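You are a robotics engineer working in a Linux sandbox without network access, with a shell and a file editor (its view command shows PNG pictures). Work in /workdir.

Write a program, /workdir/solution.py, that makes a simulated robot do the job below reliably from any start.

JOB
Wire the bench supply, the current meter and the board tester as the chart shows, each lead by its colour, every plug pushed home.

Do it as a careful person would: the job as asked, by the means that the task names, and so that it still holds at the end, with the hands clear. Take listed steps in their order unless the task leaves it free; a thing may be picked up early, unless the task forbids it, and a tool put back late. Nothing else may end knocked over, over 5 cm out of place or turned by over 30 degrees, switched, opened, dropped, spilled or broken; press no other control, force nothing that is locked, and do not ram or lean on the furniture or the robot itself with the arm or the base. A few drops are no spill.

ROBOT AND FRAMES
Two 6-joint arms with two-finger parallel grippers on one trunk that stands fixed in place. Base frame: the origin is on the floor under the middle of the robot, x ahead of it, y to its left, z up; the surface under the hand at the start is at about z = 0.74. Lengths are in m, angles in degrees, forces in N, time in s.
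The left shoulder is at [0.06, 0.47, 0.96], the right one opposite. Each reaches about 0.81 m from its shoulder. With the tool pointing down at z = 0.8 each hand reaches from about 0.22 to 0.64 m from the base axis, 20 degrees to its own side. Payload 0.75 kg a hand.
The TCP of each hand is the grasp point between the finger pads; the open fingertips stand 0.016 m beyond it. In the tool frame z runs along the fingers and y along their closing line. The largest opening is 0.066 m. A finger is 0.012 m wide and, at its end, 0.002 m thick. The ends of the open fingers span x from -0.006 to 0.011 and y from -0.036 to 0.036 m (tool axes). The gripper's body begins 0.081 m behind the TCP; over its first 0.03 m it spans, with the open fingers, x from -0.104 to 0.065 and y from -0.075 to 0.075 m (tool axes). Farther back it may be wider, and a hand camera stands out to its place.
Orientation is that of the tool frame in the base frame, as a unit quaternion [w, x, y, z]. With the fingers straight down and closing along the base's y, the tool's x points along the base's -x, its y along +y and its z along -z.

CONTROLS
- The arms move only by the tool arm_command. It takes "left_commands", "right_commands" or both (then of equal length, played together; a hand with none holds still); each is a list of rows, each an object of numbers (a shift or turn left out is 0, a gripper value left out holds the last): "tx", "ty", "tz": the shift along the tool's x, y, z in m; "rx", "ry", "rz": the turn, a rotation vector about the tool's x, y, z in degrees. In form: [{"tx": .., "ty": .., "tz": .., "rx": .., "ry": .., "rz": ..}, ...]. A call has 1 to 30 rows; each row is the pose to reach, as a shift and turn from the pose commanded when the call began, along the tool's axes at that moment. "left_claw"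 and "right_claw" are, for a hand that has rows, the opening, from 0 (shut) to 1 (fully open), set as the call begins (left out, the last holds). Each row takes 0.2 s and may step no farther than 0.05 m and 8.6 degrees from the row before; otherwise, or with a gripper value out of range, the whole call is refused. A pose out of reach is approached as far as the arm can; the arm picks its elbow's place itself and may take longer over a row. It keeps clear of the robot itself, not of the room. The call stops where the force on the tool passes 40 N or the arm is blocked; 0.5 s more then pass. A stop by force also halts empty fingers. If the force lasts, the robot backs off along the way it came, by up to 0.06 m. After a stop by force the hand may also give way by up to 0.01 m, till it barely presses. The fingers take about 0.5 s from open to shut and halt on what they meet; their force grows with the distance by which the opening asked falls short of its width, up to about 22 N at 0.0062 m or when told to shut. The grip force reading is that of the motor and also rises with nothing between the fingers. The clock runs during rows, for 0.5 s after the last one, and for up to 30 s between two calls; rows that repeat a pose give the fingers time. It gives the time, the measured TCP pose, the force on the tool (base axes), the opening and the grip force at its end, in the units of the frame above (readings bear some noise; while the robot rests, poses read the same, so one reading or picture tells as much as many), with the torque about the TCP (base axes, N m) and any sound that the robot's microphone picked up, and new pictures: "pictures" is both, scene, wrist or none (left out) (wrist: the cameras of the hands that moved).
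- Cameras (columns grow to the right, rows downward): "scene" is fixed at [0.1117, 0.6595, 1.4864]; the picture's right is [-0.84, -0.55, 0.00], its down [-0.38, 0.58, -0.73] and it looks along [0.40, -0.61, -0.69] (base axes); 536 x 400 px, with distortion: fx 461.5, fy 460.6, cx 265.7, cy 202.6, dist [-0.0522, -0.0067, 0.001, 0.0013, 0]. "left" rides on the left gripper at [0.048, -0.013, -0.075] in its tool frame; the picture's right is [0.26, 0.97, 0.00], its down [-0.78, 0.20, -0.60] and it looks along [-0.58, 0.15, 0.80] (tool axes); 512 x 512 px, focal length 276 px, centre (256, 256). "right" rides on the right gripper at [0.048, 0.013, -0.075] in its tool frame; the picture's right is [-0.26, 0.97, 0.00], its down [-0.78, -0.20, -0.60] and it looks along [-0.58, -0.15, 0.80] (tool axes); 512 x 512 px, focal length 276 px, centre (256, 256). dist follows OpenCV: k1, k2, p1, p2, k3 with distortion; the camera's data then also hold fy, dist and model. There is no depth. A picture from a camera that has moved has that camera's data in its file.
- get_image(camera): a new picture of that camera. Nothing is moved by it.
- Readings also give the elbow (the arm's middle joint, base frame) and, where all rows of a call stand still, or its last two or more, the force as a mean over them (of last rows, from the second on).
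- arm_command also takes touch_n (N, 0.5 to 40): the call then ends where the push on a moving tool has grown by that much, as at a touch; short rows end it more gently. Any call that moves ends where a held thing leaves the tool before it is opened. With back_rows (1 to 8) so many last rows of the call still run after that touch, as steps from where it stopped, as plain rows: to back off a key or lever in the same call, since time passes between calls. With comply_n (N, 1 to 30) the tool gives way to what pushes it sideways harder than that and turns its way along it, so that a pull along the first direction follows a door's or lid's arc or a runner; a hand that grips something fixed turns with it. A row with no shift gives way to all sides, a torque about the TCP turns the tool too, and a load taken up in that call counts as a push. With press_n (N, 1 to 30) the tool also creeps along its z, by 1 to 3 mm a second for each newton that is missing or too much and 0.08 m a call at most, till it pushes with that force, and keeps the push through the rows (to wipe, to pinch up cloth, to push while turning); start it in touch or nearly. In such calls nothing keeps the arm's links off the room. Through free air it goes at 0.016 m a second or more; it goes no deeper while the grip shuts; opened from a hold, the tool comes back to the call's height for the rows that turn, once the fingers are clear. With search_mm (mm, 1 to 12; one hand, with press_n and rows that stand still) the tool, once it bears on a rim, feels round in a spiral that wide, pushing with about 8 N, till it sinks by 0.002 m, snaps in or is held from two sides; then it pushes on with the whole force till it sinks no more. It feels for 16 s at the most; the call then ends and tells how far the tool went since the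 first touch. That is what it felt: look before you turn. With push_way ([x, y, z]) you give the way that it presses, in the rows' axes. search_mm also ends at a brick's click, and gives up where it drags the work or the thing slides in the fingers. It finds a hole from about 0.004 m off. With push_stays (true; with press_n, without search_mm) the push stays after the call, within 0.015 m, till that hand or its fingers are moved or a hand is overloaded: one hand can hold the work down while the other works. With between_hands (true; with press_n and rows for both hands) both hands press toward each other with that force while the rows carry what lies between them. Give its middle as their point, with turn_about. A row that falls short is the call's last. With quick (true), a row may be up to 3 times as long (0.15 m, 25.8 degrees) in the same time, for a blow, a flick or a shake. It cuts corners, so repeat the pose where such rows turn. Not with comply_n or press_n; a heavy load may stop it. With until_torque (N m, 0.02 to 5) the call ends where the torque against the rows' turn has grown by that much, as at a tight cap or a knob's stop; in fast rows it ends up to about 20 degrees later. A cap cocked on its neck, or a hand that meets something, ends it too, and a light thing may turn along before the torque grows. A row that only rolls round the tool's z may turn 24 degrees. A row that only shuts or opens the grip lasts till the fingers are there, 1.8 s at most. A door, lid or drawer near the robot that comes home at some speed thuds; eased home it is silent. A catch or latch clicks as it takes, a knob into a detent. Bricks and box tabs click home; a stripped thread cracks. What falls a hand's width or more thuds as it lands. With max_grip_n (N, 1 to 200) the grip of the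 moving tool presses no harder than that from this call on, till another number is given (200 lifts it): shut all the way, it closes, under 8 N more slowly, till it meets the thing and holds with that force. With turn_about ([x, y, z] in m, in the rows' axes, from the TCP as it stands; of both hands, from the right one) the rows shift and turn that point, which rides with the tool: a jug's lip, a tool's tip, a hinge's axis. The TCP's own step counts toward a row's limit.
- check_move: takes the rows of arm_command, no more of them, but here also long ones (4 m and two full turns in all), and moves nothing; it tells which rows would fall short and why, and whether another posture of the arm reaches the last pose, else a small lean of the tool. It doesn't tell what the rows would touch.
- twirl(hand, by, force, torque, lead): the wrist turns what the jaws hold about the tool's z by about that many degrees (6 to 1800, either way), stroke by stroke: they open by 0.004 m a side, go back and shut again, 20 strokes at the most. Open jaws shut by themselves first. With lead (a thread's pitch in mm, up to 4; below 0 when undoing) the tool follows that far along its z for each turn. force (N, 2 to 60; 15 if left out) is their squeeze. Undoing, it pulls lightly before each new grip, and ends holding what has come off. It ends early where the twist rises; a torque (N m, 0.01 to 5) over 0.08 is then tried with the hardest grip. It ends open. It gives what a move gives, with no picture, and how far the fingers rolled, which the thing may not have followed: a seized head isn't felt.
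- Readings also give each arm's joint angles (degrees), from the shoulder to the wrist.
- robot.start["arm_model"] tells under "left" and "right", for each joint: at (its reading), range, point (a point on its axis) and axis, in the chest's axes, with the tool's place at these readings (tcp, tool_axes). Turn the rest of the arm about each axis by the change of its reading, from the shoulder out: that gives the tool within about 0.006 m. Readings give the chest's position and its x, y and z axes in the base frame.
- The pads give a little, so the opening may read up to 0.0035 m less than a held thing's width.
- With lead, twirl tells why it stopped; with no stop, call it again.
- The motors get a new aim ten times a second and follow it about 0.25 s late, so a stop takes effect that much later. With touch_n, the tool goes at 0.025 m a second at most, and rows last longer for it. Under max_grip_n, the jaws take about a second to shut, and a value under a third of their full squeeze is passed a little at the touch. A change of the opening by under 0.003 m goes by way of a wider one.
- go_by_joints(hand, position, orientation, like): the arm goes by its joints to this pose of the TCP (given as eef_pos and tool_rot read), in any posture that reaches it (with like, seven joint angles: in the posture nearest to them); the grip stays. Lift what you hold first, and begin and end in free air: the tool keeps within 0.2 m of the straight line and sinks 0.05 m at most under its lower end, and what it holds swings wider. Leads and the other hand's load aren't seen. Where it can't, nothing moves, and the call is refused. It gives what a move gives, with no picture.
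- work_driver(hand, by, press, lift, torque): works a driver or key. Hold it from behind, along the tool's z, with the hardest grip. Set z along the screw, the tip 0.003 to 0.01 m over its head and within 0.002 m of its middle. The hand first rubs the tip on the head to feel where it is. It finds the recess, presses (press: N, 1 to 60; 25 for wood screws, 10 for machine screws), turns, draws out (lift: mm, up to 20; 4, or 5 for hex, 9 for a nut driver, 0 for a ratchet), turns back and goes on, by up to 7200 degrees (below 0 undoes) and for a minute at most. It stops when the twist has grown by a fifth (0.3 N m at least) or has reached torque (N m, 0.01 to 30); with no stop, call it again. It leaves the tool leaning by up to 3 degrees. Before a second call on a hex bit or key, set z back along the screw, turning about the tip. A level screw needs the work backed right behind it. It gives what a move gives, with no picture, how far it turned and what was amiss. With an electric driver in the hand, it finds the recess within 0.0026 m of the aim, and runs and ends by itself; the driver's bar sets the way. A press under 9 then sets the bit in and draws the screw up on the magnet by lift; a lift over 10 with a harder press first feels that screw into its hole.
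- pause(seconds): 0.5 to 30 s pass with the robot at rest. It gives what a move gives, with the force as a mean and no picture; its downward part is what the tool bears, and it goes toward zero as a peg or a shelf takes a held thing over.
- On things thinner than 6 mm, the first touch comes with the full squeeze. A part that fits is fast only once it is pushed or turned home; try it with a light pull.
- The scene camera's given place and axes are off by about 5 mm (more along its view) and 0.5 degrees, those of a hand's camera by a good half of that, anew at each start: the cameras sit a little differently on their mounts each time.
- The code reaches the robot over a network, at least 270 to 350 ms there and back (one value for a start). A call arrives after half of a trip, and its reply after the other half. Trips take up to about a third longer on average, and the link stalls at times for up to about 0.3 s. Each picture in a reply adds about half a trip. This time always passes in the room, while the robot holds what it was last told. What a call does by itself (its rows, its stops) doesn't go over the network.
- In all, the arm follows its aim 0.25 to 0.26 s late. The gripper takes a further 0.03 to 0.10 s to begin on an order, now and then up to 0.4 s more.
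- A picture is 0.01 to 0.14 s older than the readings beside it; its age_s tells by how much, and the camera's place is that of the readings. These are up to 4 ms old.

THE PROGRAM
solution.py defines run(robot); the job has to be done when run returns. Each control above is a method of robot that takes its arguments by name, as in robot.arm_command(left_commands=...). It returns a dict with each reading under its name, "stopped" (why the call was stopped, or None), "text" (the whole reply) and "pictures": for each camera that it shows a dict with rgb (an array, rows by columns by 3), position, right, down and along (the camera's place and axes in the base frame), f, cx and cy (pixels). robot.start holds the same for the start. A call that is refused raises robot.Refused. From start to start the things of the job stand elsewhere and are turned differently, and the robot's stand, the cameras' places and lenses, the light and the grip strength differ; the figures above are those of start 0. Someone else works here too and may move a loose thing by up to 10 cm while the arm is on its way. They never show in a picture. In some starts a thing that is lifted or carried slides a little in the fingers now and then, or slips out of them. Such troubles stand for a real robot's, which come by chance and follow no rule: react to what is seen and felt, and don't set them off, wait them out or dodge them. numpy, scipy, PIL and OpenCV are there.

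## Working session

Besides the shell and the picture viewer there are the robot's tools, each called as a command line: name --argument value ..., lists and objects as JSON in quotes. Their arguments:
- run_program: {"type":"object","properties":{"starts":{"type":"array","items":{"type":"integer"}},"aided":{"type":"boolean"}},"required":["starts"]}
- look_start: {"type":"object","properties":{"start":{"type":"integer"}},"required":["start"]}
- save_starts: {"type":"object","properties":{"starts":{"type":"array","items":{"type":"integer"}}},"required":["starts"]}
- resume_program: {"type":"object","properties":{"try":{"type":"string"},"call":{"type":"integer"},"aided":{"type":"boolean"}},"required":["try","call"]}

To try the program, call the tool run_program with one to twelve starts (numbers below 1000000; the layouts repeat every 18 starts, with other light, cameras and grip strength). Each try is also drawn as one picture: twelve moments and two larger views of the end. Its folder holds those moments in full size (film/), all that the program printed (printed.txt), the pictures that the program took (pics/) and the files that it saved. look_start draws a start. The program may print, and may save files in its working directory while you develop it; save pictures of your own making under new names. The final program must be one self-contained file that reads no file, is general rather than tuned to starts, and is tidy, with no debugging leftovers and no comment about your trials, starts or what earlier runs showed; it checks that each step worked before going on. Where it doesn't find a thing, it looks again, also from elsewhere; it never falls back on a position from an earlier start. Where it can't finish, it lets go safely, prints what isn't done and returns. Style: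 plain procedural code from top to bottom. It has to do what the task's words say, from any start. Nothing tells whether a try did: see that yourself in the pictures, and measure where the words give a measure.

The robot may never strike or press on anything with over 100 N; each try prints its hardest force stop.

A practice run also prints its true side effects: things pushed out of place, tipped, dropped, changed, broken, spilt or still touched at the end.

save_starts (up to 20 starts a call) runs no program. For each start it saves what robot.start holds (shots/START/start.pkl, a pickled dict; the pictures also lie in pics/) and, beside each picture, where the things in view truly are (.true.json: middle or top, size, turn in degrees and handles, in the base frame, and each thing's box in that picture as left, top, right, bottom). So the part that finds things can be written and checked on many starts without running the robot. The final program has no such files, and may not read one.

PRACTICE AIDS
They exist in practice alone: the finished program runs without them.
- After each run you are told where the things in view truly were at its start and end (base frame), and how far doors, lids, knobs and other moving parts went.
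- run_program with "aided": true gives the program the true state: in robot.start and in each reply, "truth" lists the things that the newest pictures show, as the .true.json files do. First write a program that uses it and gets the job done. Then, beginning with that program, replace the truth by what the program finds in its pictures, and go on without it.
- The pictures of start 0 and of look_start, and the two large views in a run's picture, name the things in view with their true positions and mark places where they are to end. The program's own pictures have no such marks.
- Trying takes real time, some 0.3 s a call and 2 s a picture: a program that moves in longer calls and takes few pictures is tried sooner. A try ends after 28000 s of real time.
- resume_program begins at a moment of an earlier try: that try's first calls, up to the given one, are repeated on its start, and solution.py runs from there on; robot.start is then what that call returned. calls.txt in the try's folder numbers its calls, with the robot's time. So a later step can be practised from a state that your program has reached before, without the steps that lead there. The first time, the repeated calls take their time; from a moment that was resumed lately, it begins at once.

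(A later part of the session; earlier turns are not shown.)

```bash
cd /workdir; ls; ls parts dev runs; wc -l parts/*; cat parts/10_head.py parts/20_kin.py
```

```text
dev
parts
pics
runs
shots
solution.py
start0
v
dev:
armfit.py
armfit0.pkl
base.py
build.py
calshow.py
caltest.py
exp1.py
fingerfit.py
fingerfit2.py
lib.py
mont.py
plot.py
rect.py
sfm.py
sfm0.pkl
sfm0t.pkl
sheet.py
t1.py
t10.py
t11.py
t12.py
t13.py
t2.py
t3.py
t4.py
t5.py
t6.py
t7.py
t8.py
t9.py
wrap.py
x_calib.py
zoom.py

parts:
10_head.py
20_kin.py
30_edges.py
40_calib.py
50_motion.py
60_plugs.py

runs:
002_start1
003_start0
004_start0
005_start0
006_start0
007_start0
008_start0
009_start0
010_start0
011_start10
011_start14
011_start17
011_start4
012_start0
013_start0
013_start10
013_start4
   56 parts/10_head.py
   87 parts/20_kin.py
  106 parts/30_edges.py
  164 parts/40_calib.py
  126 parts/50_motion.py
  151 parts/60_plugs.py
  690 total
"""Wires the current meter, the bench supply and the board tester with their five leads.

The hand cameras first find the three instrument fronts, which also serve to calibrate both arms.
Each plug is then looked for, gripped, measured in the fingers, pushed into its socket and checked.
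Lengths are in metres and angles in degrees unless a name or a comment says otherwise.
"""
from types import SimpleNamespace

import cv2
import numpy as np
from scipy.optimize import least_squares
from scipy.spatial.transform import Rotation

MM = 0.001
HANDS = ("left", "right")
SIDE = {"left": 1, "right": -1}
UP = np.array([0.0, 0.0, 1.0])
GREY = np.ones(3) / np.sqrt(3)

# The instruments: case colour, width of the dark panel, and each socket's lead colour and place
# (to the left of the panel's middle). The chart joins the two sockets of each colour.
BOXES = {
    "meter": ((215, 170, 30), 134 * MM, {"blue": 45 * MM, "red": 0.0, "yellow": -45 * MM}),
    "supply": ((130, 135, 135), 184 * MM, {"blue": 68 * MM, "red": 24 * MM, "black": -20 * MM, "white": -66 * MM}),
    "tester": ((35, 80, 130), 134 * MM, {"yellow": 45 * MM, "black": 0.0, "white": -45 * MM}),
}
PAINT = {"blue": (60, 110, 200), "red": (205, 60, 55), "yellow": (230, 200, 50), "black": (50, 50, 52),
         "white": (205, 205, 200)}
SOCKET_HEIGHT = 44 * MM
PANEL_TOP, PANEL_BOTTOM = 23.9 * MM, -17.8 * MM
RING_RADIUS = 10.6 * MM
PLATE_HALF = (10.4 * MM, 6.45 * MM)

# A plug's metal, body and boot as cross-sections in mm: place along the plug, half width, half height and
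# corner cut. x points to the tip and is zero at the shoulder, which meets the panel when the plug is home.
ROUND_BODY = [[(0, 5.4, 5.4, 3.2), (-0.6, 6, 6, 3.5), (-25, 6, 6, 3.5), (-28, 4.5, 4.5, 2.6)],
              [(-28, 3.4, 3.4, 2), (-38, 2.2, 2.2, 1.3)]]
BANANA = [[(16, 0.8, 0.8, 0.5), (14, 2, 2, 1.2), (0, 2, 2, 1.2)]] + ROUND_BODY
BARREL = [[(10, 1.8, 1.8, 1), (9, 2.7, 2.7, 1.6), (0, 2.7, 2.7, 1.6)]] + ROUND_BODY
USB = [[(11, 5.2, 1.6, 0.4), (9.5, 6, 2.3, 0.5), (0, 6, 2.3, 0.5)],
       [(0, 7.5, 4, 0.8), (-0.5, 8, 4.5, 0.8), (-25, 8, 4.5, 0.8), (-26, 7.2, 3.7, 0.8)],
       [(-26, 3.4, 3.4, 2), (-36, 2.2, 2.2, 1.3)]]
PLUGS = {"black": BANANA, "red": BANANA, "white": USB, "blue": BARREL, "yellow": BANANA}
# The colour step from the surroundings into a plug; zero stands for any step.
TINT = {"red": (0.82, -0.41, -0.41), "yellow": (0.5, 0.3, -0.8), "blue": (-0.63, -0.13, 0.76),
        "black": (-0.58, -0.58, -0.58), "white": (0, 0, 0)}

OPEN_GAP = 66 * MM

# One finger as convex parts in the tool frame; y is measured outward from its pad.
FINGER = [np.array(part) * MM for part in (
    [(7.8, 0, 16.2), (-1.6, 0, 16.2), (-25.5, 6.6, -49.8), (8.2, 1.9, 16.2), (18.5, 24, -34.8), (-1.6, 2, 16.2),
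     (-14, 26, -45), (16, 7, -35)],
    [(x, y, z) for x, z in ((17, -35), (22, -40), (25, -46), (24.5, -53), (19, -60), (-25, -50), (-23, -58))
     for y in (6.8, 40)],
    [(x, y, z) for x in (-18, 19) for y in (7.5, 40) for z in (-59, -76)])]


# ---------------------------------------------------------------- poses and arm geometry

def turn(vector):
    """The rotation matrix of a rotation vector in degrees."""
    return cv2.Rodrigues(np.radians(np.asarray(vector, float)))[0]


def turn_between(a, b):
    """The rotation vector, along the axes of a, that turns a into b."""
    return Rotation.from_matrix(a.T @ b).as_rotvec(degrees=True)


def about_z(angle):
    c, s = np.cos(np.radians(angle)), np.sin(np.radians(angle))
    return np.array([[c, -s, 0], [s, c, 0], [0, 0, 1]])


def about_y(angle):
    c, s = np.cos(np.radians(angle)), np.sin(np.radians(angle))
    return np.array([[c, 0, s], [0, 1, 0], [-s, 0, c]])


def compose(a, b):
    """Poses are pairs of position and axes; this gives pose b, known in the frame of a, in the outer frame."""
    return a[0] + a[1] @ b[0], a[1] @ b[1]


def invert(a):
    return -a[1].T @ a[0], a[1].T


def place(pose, points):
    return points @ pose[1].T + pose[0]


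def shifted(pose, shift):
    """The pose moved along its own axes."""
    return pose[0] + pose[1] @ shift, pose[1]


def heading(axes):
    return np.degrees(np.arctan2(axes[1, 0], axes[0, 0]))


def tool_axes(yaw, pitch, roll=0):
    """Fingers down, leaning forward by pitch, rolled about the forward line, which points along yaw."""
    return about_z(yaw) @ turn([roll, 0, 0]) @ about_y(-pitch) @ np.diag([-1.0, 1.0, -1.0])


def arm_chain(hand, joints):
    """A point on each joint's axis, the axes, and the tool pose."""
    sign = -SIDE[hand]
    waist = about_z(sign * joints[0])
    upper = waist @ about_y(joints[1])
    fore = upper @ about_y(joints[2])
    rolled = fore @ about_z(sign * joints[3])
    tool = rolled @ about_y(joints[4]) @ about_z(sign * joints[5])
    shoulder = np.array([0.06, 0.47 * SIDE[hand], 0.96])
    elbow = shoulder + upper @ [0.06, 0, 0.3]
    wrist = elbow + 0.3 * fore[:, 2]
    tcp = wrist + 0.2 * tool[:, 2]
    axes = [sign * UP, waist[:, 1], waist[:, 1], sign * fore[:, 2], rolled[:, 1], sign * tool[:, 2]]
    return np.array([shoulder, shoulder, elbow, wrist, wrist, tcp]), np.array(axes), (tcp, tool)


def forward(hand, joints):
    return arm_chain(hand, joints)[2]


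def inverse(hand, pose):
    """The joint angles for a tool pose; beyond reach, those of the stretched arm."""
    sign = -SIDE[hand]
    wrist = pose[0] - 0.2 * pose[1][:, 2] - [0.06, 0.47 * SIDE[hand], 0.96]
    upper, offset = np.hypot(0.06, 0.3), np.arctan2(0.06, 0.3)
    bend = np.arccos(np.clip((wrist @ wrist - upper ** 2 - 0.09) / (0.6 * upper), -1, 1))
    lean = np.arctan2(np.hypot(*wrist[:2]), wrist[2]) - np.arctan2(0.3 * np.sin(bend), upper + 0.3 * np.cos(bend))
    waist = np.arctan2(wrist[1], wrist[0])
    m = (about_z(np.degrees(waist)) @ about_y(np.degrees(lean + bend))).T @ pose[1]
    return np.degrees([sign * waist, lean - offset, bend + offset, sign * np.arctan2(m[1, 2], m[0, 2]),
                       np.arccos(np.clip(m[2, 2], -1, 1)), sign * np.arctan2(m[2, 1], -m[2, 0])])


def read_pose(reply, hand):
    w, x, y, z = reply[hand + "_tool_rot"]
    return np.array(reply[hand + "_eef_pos"], float), Rotation.from_quat([x, y, z, w]).as_matrix()
```

```bash
cd /workdir; cat parts/30_edges.py parts/40_calib.py
```

```text
# ---------------------------------------------------------------- pictures and edges

def project(view, points):
    """Pixels of points that are given in the camera's frame."""
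    return points[..., :2] / np.maximum(points[..., 2:], 0.002) * view.focal + view.centre


def sample(image, pixels):
    grid = np.asarray(pixels, np.float32).reshape(len(pixels), -1, 2)
    values = cv2.remap(image, grid, None, cv2.INTER_LINEAR, borderValue=0)
    return values.reshape(pixels.shape[:-1] + image.shape[2:])


def fill_hull(mask, pixels, value):
    hull = cv2.convexHull(np.round(np.clip(pixels, -4000, 4000) * 8).astype(np.int32))
    cv2.fillConvexPoly(mask, hull, value, shift=3)


def finger_parts(gap, parts=FINGER):
    return [(part + [0, gap / 2, 0]) * [1, side, 1] for side in (-1, 1) for part in parts]


def clear_of_fingers(view, mount):
    """For each pixel, how many pixels it lies from the fingers and the picture's border."""
    mask = np.zeros(view.image.shape[:2], np.uint8)
    mask[1:-1, 1:-1] = 1
    for part in finger_parts(view.gap):
        fill_hull(mask, project(view, place(invert(mount), part)), 0)
    return cv2.distanceTransform(mask, cv2.DIST_L2, 3)


def segment(a, b, spacing, contrast):
    """Outline points from a to b: rows of point, direction and the colour step from left to right."""
    a, b = np.asarray(a, float), np.asarray(b, float)
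    length = np.linalg.norm(b - a)
    count = max(1, int(round(length / spacing)))
    points = a + np.outer((np.arange(count) + 0.5) / count, b - a)
    return np.c_[points, np.tile(np.r_[(b - a) / length, contrast], (count, 1))]


def find_edges(view, local, outline, reach):
    """Looks across each outline point for its edge; local is the outline's pose in the camera's frame."""
    if not len(outline):
        return SimpleNamespace(points=np.zeros((0, 3)), pixels=np.zeros((0, 2)), across=np.zeros((0, 2)), weight=[])
    points = place(local, outline[:, :3])
    pixels = project(view, points)
    along = project(view, points + 1e-4 * outline[:, 3:6] @ local[1].T) - pixels
    along /= np.maximum(np.linalg.norm(along, axis=1, keepdims=True), 1e-9)
    across = along[:, ::-1] * [-1, 1]
    steps = np.arange(-reach - 1, reach + 1.1, 0.5)
    line = pixels[:, None] + steps[:, None] * across[:, None]
    profile = sum(sample(view.image, line + k * along[:, None]) for k in (-1, 0, 1)) / 3
    slope = profile[:, 2:] - profile[:, :-2]
    strength = np.where(outline[:, 6:].any(axis=1)[:, None], np.einsum("nsc,nc->ns", slope, outline[:, 6:]),
                        np.linalg.norm(slope, axis=2))
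    before, peak, after = strength[:, :-2], strength[:, 1:-1], strength[:, 2:]
    rating = np.where((peak >= before) & (peak > after), peak, 0) / (1 + (steps[2:-2] / reach) ** 2 * 2)
    best = np.arange(len(outline)), rating.argmax(axis=1)
    before, peak, after = before[best], peak[best], after[best]
    offset = steps[2:-2][best[1]] + 0.25 * (before - after) / np.minimum(before - 2 * peak + after, -1e-6)
    found = pixels + np.clip(offset, -reach, reach)[:, None] * across
    visible = (points[:, 2] > 0.02) & (np.minimum(sample(view.clear, pixels), sample(view.clear, found)) > 2.5)
    weight = np.where(rating[best] > 0, np.clip((peak - 3) / 12, 0, 1), 0)
    return SimpleNamespace(points=outline[visible, :3], pixels=found[visible], across=across[visible],
                           weight=weight[visible])


def edge_errors(view, local, edges):
    return np.sum((project(view, place(local, edges.points)) - edges.pixels) * edges.across, axis=1)


def fit_pose(views, cameras, pose, outline_of, spread, reaches, prior=None):
    """Moves a pose till its outline lies on the edges of the pictures.

    spread tells how far it may stray from the prior pose: three shifts in mm and three turns, along
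    the prior's axes. Gives the pose, its covariance, the number of outline points in view, and the
    share of them that lie on an edge.
    """
    prior = prior or pose
    spread = np.asarray(spread, float)
    to_cameras = [invert(camera) for camera in cameras]

    def moved(x):
        return compose(prior, (x[:3] * MM, turn(x[3:])))

    def errors(x):
        trial = moved(x)
        return np.concatenate([edge_errors(v, compose(c, trial), e) for v, c, e in zip(views, to_cameras, edges)])

    x = np.r_[prior[1].T @ (pose[0] - prior[0]) / MM, turn_between(prior[1], pose[1])]
    for reach in reaches:
        local = [compose(c, moved(x)) for c in to_cameras]
        edges = [find_edges(v, p, outline_of(v, p), reach) for v, p in zip(views, local)]
        weight = np.concatenate([e.weight for e in edges])
        if len(weight) < 8:
            return SimpleNamespace(pose=moved(x), covariance=np.diag(spread ** 2), count=0, share=0.0)
        slopes = (np.array([errors(x + 0.01 * step) for step in np.eye(6)]) - errors(x)).T / 0.01
        for scale in (reach, reach / 2, reach / 3):
            error = errors(x)
            trust = weight / (1 + (error / max(scale, 0.7)) ** 2) ** 2
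            covariance = np.linalg.inv(slopes.T @ (slopes * trust[:, None]) + np.diag(spread ** -2))
            x = x - covariance @ (slopes.T @ (trust * error) + x / spread ** 2)
    share = float(np.mean(weight * (np.abs(errors(x)) < 1)))
    return SimpleNamespace(pose=moved(x), covariance=covariance, count=len(weight), share=share)


# ---------------------------------------------------------------- calibration on the instrument fronts

def true_pose(arm, joints):
    """Where the tool really is at these joint readings."""
    position, axes = forward(arm.hand, joints + arm.offsets)
    return position + arm.shift, axes


def joints_for(arm, pose):
    """The joint readings at which the tool really has this pose."""
    return inverse(arm.hand, (pose[0] - arm.shift, pose[1])) - arm.offsets


def camera_of(job, view):
    arm = job.arms[view.hand]
    return compose(true_pose(arm, view.joints), arm.mount)


def view_of(job, reply, hand):
    picture = reply["pictures"][hand]
    view = SimpleNamespace(hand=hand, image=np.asarray(picture["rgb"], np.float32), focal=picture["f"],
                           centre=np.array([picture["cx"], picture["cy"]]) - 0.5, gap=reply[hand + "_finger_gap"],
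                           joints=inverse(hand, read_pose(reply, hand)))
    view.clear = clear_of_fingers(view, job.arms[hand].mount)
    return view


def finger_outline(view, _):
    rows = []
    for side in (-1, 1):
        blade = (FINGER[0] + [0, view.gap / 2, 0]) * [1, side, 1]
        for a, b, begin, end, spacing in ((0, 1, 0.2, 0.8, 0.4), (1, 2, 0.04, 0.85, 1.5), (4, 3, 0.45, 0.95, 1.5)):
            span = blade[b] - blade[a]
            rows.append(segment(blade[a] + begin * span, blade[a] + end * span, spacing * MM, side * GREY))
    return np.vstack(rows)


def calibrate_mount(arm, views):
    """Finds the camera's place on the hand from the outline of the fingers."""
    whole = np.pad(np.full(np.subtract(views[0].clear.shape, 8), 9, np.float32), 4)
    bare = [SimpleNamespace(**{**vars(view), "clear": whole}) for view in views]
    fit = fit_pose(bare, [(np.zeros(3), np.eye(3))] * len(views), invert(arm.mount), finger_outline,
                   (4, 4, 4, 0.3, 0.3, 0.3), (24, 16, 10, 6, 3, 2), invert(arm.given_mount))
    if fit.share > 0.4:
        arm.mount = invert(fit.pose)
    for view in views:
        view.clear = clear_of_fingers(view, arm.mount)
    return fit.share > 0.4


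def front_outline(name):
    """The borders of an instrument's panel and sockets; x points into the case, y left, z up."""
    colour, width, sockets = BOXES[name]
    step = np.subtract(PAINT["black"], colour)
    step, half = step / np.linalg.norm(step), width / 2 - 3 * MM
    rows = [segment((0, half, PANEL_TOP), (0, -half, PANEL_TOP), 5 * MM, step),
            segment((0, -half, PANEL_BOTTOM), (0, half, PANEL_BOTTOM), 5 * MM, step)]
    for lead, y in sockets.items():
        if lead == "white":
            corners = np.array([(0, 1, 1), (0, -1, 1), (0, -1, -1), (0, 1, -1)]) * (0, *PLATE_HALF)
        else:
            angle = np.linspace(0, 2 * np.pi, 28, endpoint=False)
            corners = RING_RADIUS * 1.006 * np.c_[0 * angle, np.cos(angle), np.sin(angle)]
        corners = corners + (-0.3 * MM, y, 0)
        for a, b in zip(corners, np.roll(corners, -1, axis=0)):
            rows.append(segment(0.85 * a + 0.15 * b, 0.15 * a + 0.85 * b, 2 * MM, GREY))
    return np.vstack(rows)


def match_front(view, camera, name, pose, margin):
    """Slides a drawing of the front over the picture, within its plane; gives the match and the best pose."""
    colour, width, sockets = BOXES[name]
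    cell = 1.5 * MM

    def grid(wide, high):
        columns, rows = int((width / 2 + wide) / cell), int(high / cell)
        return np.meshgrid(np.arange(-columns, columns + 1) * cell, np.arange(-26 - rows, 19 + rows) * cell)

    y, z = grid(0, 0)
    drawing = np.where(((z > PANEL_BOTTOM) & (z < PANEL_TOP))[..., None], PAINT["black"], colour).astype(np.float32)
    for lead, middle in sockets.items():
        plate = (abs(y - middle) < PLATE_HALF[0]) & (abs(z) < PLATE_HALF[1])
        drawing[plate if lead == "white" else np.hypot(y - middle, z) < RING_RADIUS] = PAINT[lead]
    y, z = grid(*margin)
    pixels = project(view, place(compose(invert(camera), pose), np.dstack([0 * y, y, z])))
    seen = np.repeat((sample(view.clear, pixels) > 1)[..., None], 3, axis=2).astype(np.float32)
    image, drawing = (sample(view.image, pixels) - 100) * seen, drawing - 100

    def sums(a, b):
        return cv2.matchTemplate(a, b, cv2.TM_CCORR)

    ones = np.ones_like(drawing)
    count, mean_image, mean_drawing = np.maximum(sums(seen, ones), 1), sums(image, ones), sums(seen, drawing)
    scatter = (sums(image ** 2, ones) - mean_image ** 2 / count) * (sums(seen, drawing ** 2) - mean_drawing ** 2 / count)
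    match = (sums(image, drawing) - mean_image * mean_drawing / count) / np.sqrt(np.maximum(scatter, 1e6))
    match *= np.clip((count / ones.size - 0.2) / 0.25, 0, 1) * (0.8 + 0.2 * count / ones.size)
    best = np.unravel_index(match.argmax(), match.shape)
    rise, left = (np.array(best) - (np.array(match.shape) - 1) / 2) * cell
    return float(match[best]), shifted(pose, [0, left, rise])


def sight_boxes(job, view):
    """Notes where the picture shows the instrument fronts; those not known yet are searched for widely."""
    camera = camera_of(job, view)
    for name in BOXES:
        if name in job.boxes:
            guesses, margin = [job.boxes[name]], (0.03, 0.03)
        else:
            guesses = [(np.array([x, camera[0][1], job.table + SOCKET_HEIGHT]), about_z(yaw))
                       for x in np.arange(0.40, 0.65, 0.03) for yaw in (-12, 0, 12)]
            margin = (0.4, 0.04)
        match, pose = max((match_front(view, camera, name, guess, margin) for guess in guesses), key=lambda m: m[0])
        distance = np.linalg.norm(pose[0] - camera[0])
        if match < 0.5 or distance > 0.45 or pose[1][:, 0] @ (pose[0] - camera[0]) < 0.4 * distance:
            continue
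        outline = front_outline(name)
        spread = (15, 10, 10, 3, 3, 3) if name in job.boxes else (30, 20, 20, 4, 4, 8)
        fit = fit_pose([view], [camera], pose, lambda *_: outline, spread, (6, 4, 3, 2, 2))
        if fit.share > 0.65 and fit.count > 0.4 * len(outline):
            weight = np.linalg.cholesky(np.linalg.inv(0.3 * fit.covariance + np.diag([0.04] * 3 + [0.005] * 3))).T
            job.sightings.append(SimpleNamespace(hand=view.hand, joints=view.joints, name=name, weight=weight,
                                                 local=compose(invert(camera), fit.pose)))
            job.boxes.setdefault(name, (fit.pose[0], about_z(heading(fit.pose[1]))))


def calibrate(job):
    """Fits the joint offsets of both arms and the places of the instruments to all sightings."""
    names = list(job.boxes)
    arms = [job.arms[hand] for hand in HANDS]

    def adopt(x):
        for arm, values in zip(arms, x[:18].reshape(2, 9)):
            arm.offsets, arm.shift = values[:6], values[6:] * MM
        job.table = x[18] * MM
        for name, (ahead, left, yaw) in zip(names, x[19:].reshape(-1, 3)):
            job.boxes[name] = np.array([ahead * MM, left * MM, job.table + SOCKET_HEIGHT]), about_z(yaw)

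    def errors(x):
        adopt(x)
        seen = [compose(invert(job.boxes[s.name]), compose(camera_of(job, s), s.local)) for s in job.sightings]
        slips = np.c_[[pose[0] / MM for pose in seen],
                      Rotation.from_matrix([pose[1] for pose in seen]).as_rotvec(degrees=True)]
        return np.r_[np.einsum("nij,nj->ni", [s.weight for s in job.sightings], slips).ravel(),
                     x[:18] / np.tile([1, 0.5, 0.5, 3, 2, 3, 3, 3, 3], 2), (x[18] - 740) / 2]

    if job.sightings:
        start = np.concatenate([np.r_[arm.offsets, arm.shift / MM] for arm in arms] + [[job.table / MM]]
                               + [np.r_[job.boxes[n][0][:2] / MM, heading(job.boxes[n][1])] for n in names])
        adopt(least_squares(errors, start, loss="soft_l1", f_scale=2, max_nfev=15).x)


def new_job(robot):
    job = SimpleNamespace(robot=robot, reply=robot.start, arms={}, boxes={}, sightings=[], table=0.74,
                          filled=set())
    for hand in HANDS:
        picture = robot.start["pictures"][hand]
        axes = Rotation.from_matrix(np.c_[picture["right"], picture["down"], picture["along"]]).as_matrix()
        pose = read_pose(robot.start, hand)
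        mount = compose(invert(pose), (np.array(picture["position"], float), axes))
        job.arms[hand] = SimpleNamespace(hand=hand, aim=inverse(hand, pose), aim_known=False, mount=mount,
                                         given_mount=mount, offsets=np.zeros(6), shift=np.zeros(3))
    return job
```

```bash
cd /workdir; cat parts/50_motion.py parts/60_plugs.py
```

```text
# ---------------------------------------------------------------- moving

def joints_now(job, hand):
    return inverse(hand, read_pose(job.reply, hand))


def pose_now(job, hand):
    return true_pose(job.arms[hand], joints_now(job, hand))


def gap_now(job, hand):
    return job.reply[hand + "_finger_gap"]


def reachable(joints):
    """Inside the joint ranges, and away from the stretched elbow and the straight wrist."""
    return bool(np.all(joints >= (-170, -98, 31, -150, 8, -168)) and np.all(joints <= (170, 66, 172, 150, 120, 168)))


def with_position(hand, joints, position):
    """The same wrist angles, with the first three joints changed so that the tool is at position."""
    joints = joints.copy()
    for _ in range(4):
        points, axes, pose = arm_chain(hand, joints)
        step = np.linalg.lstsq(np.cross(axes[:3], pose[0] - points[:3]).T, position - pose[0], rcond=None)[0]
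        joints[:3] += np.clip(np.degrees(step), -15, 15)
    return joints


def glide(hand, start, goal, stride=0.035):
    """Joint angles for the rows of a straight, eased move; the wrist joints turn evenly."""
    begin, end = forward(hand, start), forward(hand, goal)
    sweep = max(np.linalg.norm(turn_between(begin[1], end[1])), np.abs(goal - start).max())
    count = int(np.ceil(1.3 * max(np.linalg.norm(end[0] - begin[0]) / stride, sweep / 6, 0.1)))
    shares = np.arange(1, count + 1) / count
    shares -= 0.3 * np.sin(2 * np.pi * shares) / (2 * np.pi)
    return [with_position(hand, start + share * (goal - start), begin[0] + share * (end[0] - begin[0]))
            for share in shares]


def take_aim(job, hand, rise):
    """Rows count from the last command, which is unknown at first and after a stop: this sets a known one."""
    position, axes = read_pose(job.reply, hand)
    position = position + rise * UP
    x, y, z, w = Rotation.from_matrix(axes).as_quat()
    arm = job.arms[hand]
    try:
        job.reply = job.robot.go_by_joints(hand=hand, position=position.tolist(), orientation=[w, x, y, z],
                                           like=job.reply[hand + "_joint angles"])
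        arm.aim, arm.aim_known = inverse(hand, (position, axes)), not job.reply["stopped"]
    except job.robot.Refused:
        arm.aim = joints_now(job, hand)


def send(job, hand, path, gap=None, picture=False):
    """Plays the rows that lead through these joint angles; tells whether they ran to their end."""
    arm = job.arms[hand]
    poses = [forward(hand, arm.aim)]
    for joints in path:
        pose, last = forward(hand, joints), poses[-1]
        shift, twist = pose[0] - last[0], turn_between(last[1], pose[1])
        count = int(max(np.linalg.norm(shift) / 0.045, np.linalg.norm(twist) / 8)) + 1
        poses += [(last[0] + shift * k / count, last[1] @ turn(twist * k / count)) for k in range(1, count + 1)]
    while len(poses) > 1:
        origin, rows = poses[0], []
        for position, axes in poses[1:31]:
            twist = turn_between(origin[1], axes)
            rows.append(dict(zip(("tx", "ty", "tz", "rx", "ry", "rz"),
                                 np.r_[origin[1].T @ (position - origin[0]), twist].tolist())))
            if np.linalg.norm(twist) > 120:
                break
        poses = poses[len(rows):]
        order = {hand + "_commands": rows, "pictures": "wrist" if picture and len(poses) == 1 else "none"}
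        if gap is not None:
            order[hand + "_claw"] = min(1.0, gap / OPEN_GAP)
        job.reply = job.robot.arm_command(**order)
        if job.reply["stopped"]:
            arm.aim, arm.aim_known = joints_now(job, hand), False
            return False
    arm.aim = path[-1]
    return True


def slack(hand, joints):
    """By how much each joint's aim must differ from its angle to turn it down, and to turn it up."""
    points = arm_chain(hand, joints)[0]
    reach = np.linalg.norm((points[3] - points[0])[:2])
    return (np.array([-0.08, 0.3 - 4.3 * reach, -0.55, -0.15, -0.1, -0.15]),
            np.array([0.06, 0.15 - 1.15 * reach, -0.08, 0.15, 0.1, 0.15]))


def aim_for(job, hand, goal):
    """The joint angles to command so that the joints, with their weight and friction, come to rest at goal."""
    now = joints_now(job, hand)
    down, up = slack(hand, goal)
    lead = np.clip(job.arms[hand].aim - now, down - 0.5, up + 0.4)
    lead = np.where(np.abs(goal - now) > 2, (down + up) / 2, lead)
    lead = np.where(goal > now + 0.02, np.maximum(lead, up), lead)
    return goal + np.where(goal < now - 0.02, np.minimum(lead, down), lead)


def go(job, hand, pose, gap=None, picture=False, stride=0.035):
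    """A straight move to a true pose of the tool."""
    arm = job.arms[hand]
    path = glide(hand, arm.aim, aim_for(job, hand, joints_for(arm, pose)), stride)
    return send(job, hand, path + path[-1:] * (2 if picture else 0), gap, picture)


def settle(job, hand, position, tolerance, tries=4):
    """Nudges the first three joints till the tool is at position."""
    arm = job.arms[hand]
    for _ in range(tries):
        if np.linalg.norm(pose_now(job, hand)[0] - position) < tolerance:
            break
        goal = with_position(hand, joints_now(job, hand) + arm.offsets, position - arm.shift) - arm.offsets
        if not send(job, hand, [np.r_[aim_for(job, hand, goal)[:3], arm.aim[3:]]] * 2):
            break


def look(job, hand):
    """The newest picture of this hand's camera; one is taken if the last reply holds none."""
    if hand not in job.reply.get("pictures", {}):
        send(job, hand, [job.arms[hand].aim], picture=True)
    return view_of(job, job.reply, hand)


# ---------------------------------------------------------------- seeing plugs

def plug_size(lead):
    """The length of the metal, and the body's width and height."""
    metal, body, _ = PLUGS[lead]
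    return metal[0][0] * MM, 2 * body[1][1] * MM, 2 * body[1][2] * MM


def plug_parts(lead):
    """Corner points of the metal, the body, the boot and a stub of cable."""
    end = PLUGS[lead][2][-1][0]
    return [np.array([(x, a * y, b * z) for x, w, h, cut in sections for y, z in ((w, h - cut), (w - cut, h))
                      for a in (-1, 1) for b in (-1, 1)]) * MM
            for sections in PLUGS[lead] + [[(end, 2, 2, 1), (end - 8, 2.5, 2.5, 1)]]]


def plug_outline(lead, view, local):
    """The visible silhouette of a plug whose pose in the camera's frame is local."""
    parts = plug_parts(lead)
    pixels = [project(view, place(local, part)).astype(np.float32) for part in parts]
    hulls = [cv2.convexHull(p, returnPoints=False)[:, 0] for p in pixels]
    spacing = max(0.7 * MM, 1.5 * local[0][2] / view.focal)
    from_behind = invert(local)[0][0] < 0
    rows = []
    for index in (0, 1, 2) if lead == "white" else (1, 2):
        corners = parts[index][hulls[index]]
        outline = np.vstack([segment(a, b, spacing, TINT[lead] if index else (0, 0, 0))
                             for a, b in zip(corners, np.roll(corners, -1, axis=0))
                             if np.linalg.norm(b - a) > 0.3 * spacing] or [np.zeros((0, 9))])
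        for other in {0, 1, 2, 3} - {index, 0 if from_behind else None}:
            if (index, other) != (0, 1) or from_behind:
                border = pixels[other][hulls[other]]
                side = np.roll(border, -1, axis=0) - border
                offset = project(view, place(local, outline[:, :3]))[:, None] - border
                inward = (side[:, 0] * offset[..., 1] - side[:, 1] * offset[..., 0]) / np.hypot(*side.T)
                outline = outline[inward.min(axis=1) < -1]
        rows.append(outline)
    return np.vstack(rows)


def fit_plug(lead, views, cameras, pose, spread, reaches, prior=None):
    return fit_pose(views, cameras, pose, lambda view, local: plug_outline(lead, view, local), spread, reaches, prior)


def case_corners(name):
    half = BOXES[name][1] / 2 + 2 * MM
    return np.array([(x, y, z) for x in (0, 0.12) for y in (-half, half) for z in (-SOCKET_HEIGHT, 0.028)])


def socket_pose(job, lead, name):
    return shifted(job.boxes[name], [0, BOXES[name][2][lead], 0])


def top_view(job, view):
    """The picture laid flat on the table at 1 mm a cell, relative to the table's own colour.

    Gives it with the cells that show the table or what lies on it, and the place of cell (0, 0).
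    """
    camera = camera_of(job, view)
    free = (view.clear > 3).astype(np.uint8)
    hidden = [place(pose, case_corners(name)) for name, pose in job.boxes.items()]
    hidden += [place(socket_pose(job, *socket), np.vstack(plug_parts(socket[0])[1:]) * 1.2) for socket in job.filled]
    for points in hidden:
        local = place(invert(camera), points)
        if local[:, 2].max() > 0.01:
            fill_hull(free, project(view, local), 0)
    origin = np.array([0.17, np.clip(camera[0][1] - 0.4, -0.6, -0.2)])
    x, y = np.meshgrid(origin[0] + np.arange(450) * MM, origin[1] + np.arange(800) * MM, indexing="ij")
    points = np.dstack([x, y, np.full_like(x, job.table + 5.5 * MM)])
    local = place(invert(camera), points)
    pixels = project(view, local)
    distance = np.linalg.norm(local, axis=2)
    valid = (sample(free, pixels) > 0) & (camera[0][2] - job.table > 0.4 * distance) & (distance < 0.45)
    image = sample(view.image, pixels) + 4
    if valid.sum() < 500:
        return image, valid & False, origin
    light = image[valid].min(axis=1)
    return image / np.median(image[valid][light >= np.percentile(light, 60)], axis=0), valid, origin


def local_mean(values, valid, width):
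    weight = valid.astype(np.float32)
    return cv2.blur(values * weight, (width, width)) / np.maximum(cv2.blur(weight, (width, width)), 1e-3)


def likeness(lead, image, valid):
    """How much each cell of a top view looks like this lead, or like the USB plug's metal, from 0 to 1."""
    red, green, blue = np.moveaxis(image, 2, 0)
    most, least = image.max(axis=2), image.min(axis=2)
    if lead == "red":
        value = ((red - np.maximum(green, blue)) / most - 0.25) / 0.2
    elif lead == "yellow":
        value = ((np.minimum(red, green) - blue) / most - 0.3) / 0.2
    elif lead == "blue":
        value = ((blue - red) / most - 0.25) / 0.2
    elif lead == "black":
        value = np.minimum((0.58 - most) / 0.15, (0.2 - most + least) / 0.08)
    else:
        plain = valid & (least > 0.42) & (most - least < 0.2 * most)
        if lead == "white":
            value = plain * (green / np.maximum(local_mean(green, plain, 25), 0.1) - 0.98) / 0.05
        else:
            value = (least > 0.27) * (most - least < 0.22 * most) * (0.93 - green / np.maximum(
                local_mean(green, plain, 31), 0.1)) / 0.1
    return np.where(valid, np.clip(value, 0, 1), 0).astype(np.float32)


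def plug_guesses(job, lead, image, valid, origin):
    """Rough poses at which a top view shows something with the colour and shape of this lead's plug."""
    paint = cv2.blur(likeness(lead, image, valid), (2, 2), anchor=(0, 0))
    body = [(x, y) for x in (-23, -18, -13, -8, -4) for y in (-4, 0, 4)]
    boot = [(-31, 0), (-35, 0), (-39, 0), (-43, 0)]
    if lead == "white":
        metal = likeness("metal", image, valid)
        seeds, centre = np.argwhere(cv2.blur(metal, (7, 7))[::2, ::2] > 0.7) * 2, 6
        tests = [(paint, body, 1), (paint, boot, 0.6), (metal, [(x, y) for x in (4, 8) for y in (-4, 0, 4)], 1),
                 (1 - metal, [(20, -3), (20, 3), (7, -14), (7, 14)], 0.7),
                 (1 - paint, [(-18, -13), (-18, 13), (-6, -13), (-6, 13), (-34, -7), (-34, 7)], 0.6)]
    else:
        seeds, centre = np.argwhere(cv2.blur(paint, (7, 7))[::2, ::2] > 0.7) * 2, -14
        tests = [(paint, body, 1), (paint, boot, 0.8), (1 - paint, [(7, -4), (7, 4), (9, 0), (13, 0)], 0.9),
                 (1 - paint, [(-22, -14), (-22, 14), (-6, -14), (-6, 14), (-39, -9), (-39, 9)], 0.9)]
    yaws = np.arange(0, 360, 7.5)
    turns = np.array([about_z(yaw)[:2, :2] for yaw in yaws])
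    score = np.ones((len(seeds), len(yaws)))
    for values, probes, needed in tests:
        offsets = np.round(np.einsum("yij,pj->ypi", turns, np.subtract(probes, (centre, 0)))).astype(int) + 60
        cells = seeds[:, None, None] + offsets
        mean = np.pad(values, 60)[cells[..., 0], cells[..., 1]].mean(axis=2)
        score *= np.minimum(mean / needed, 0.9 + 0.1 * mean)
    guesses = []
    while len(seeds) and score.max() > 0.35 and len(guesses) < 5:
        seed, yaw = np.unravel_index(score.argmax(), score.shape)
        position = np.r_[origin + seeds[seed] * MM, job.table + plug_size(lead)[2] / 2]
        guesses.append((float(score.max()), shifted((position, about_z(yaws[yaw])), [-centre * MM, 0, 0])))
        score[np.linalg.norm(seeds - seeds[seed], axis=1) < 16] = 0
    return guesses


def find_plugs(job, view, lead, flat=None):
    """The plugs of this lead that the picture shows lying on the table, the surest first."""
    found = []
    for score, guess in plug_guesses(job, lead, *(flat or top_view(job, view))):
        camera = camera_of(job, view)
        scale = view.focal / np.linalg.norm(guess[0] - camera[0]) * MM
        fit = fit_plug(lead, [view], [camera], guess, (4, 4, 0.7, 1, 1.5, 8), (2 + 2 * scale, 2 + scale, 2, 2))
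        if fit.count > 25:
            found.append(SimpleNamespace(lead=lead, pose=fit.pose, share=fit.share, score=score, count=fit.count))
    return sorted(found, key=lambda plug: -plug.share * plug.score)
```

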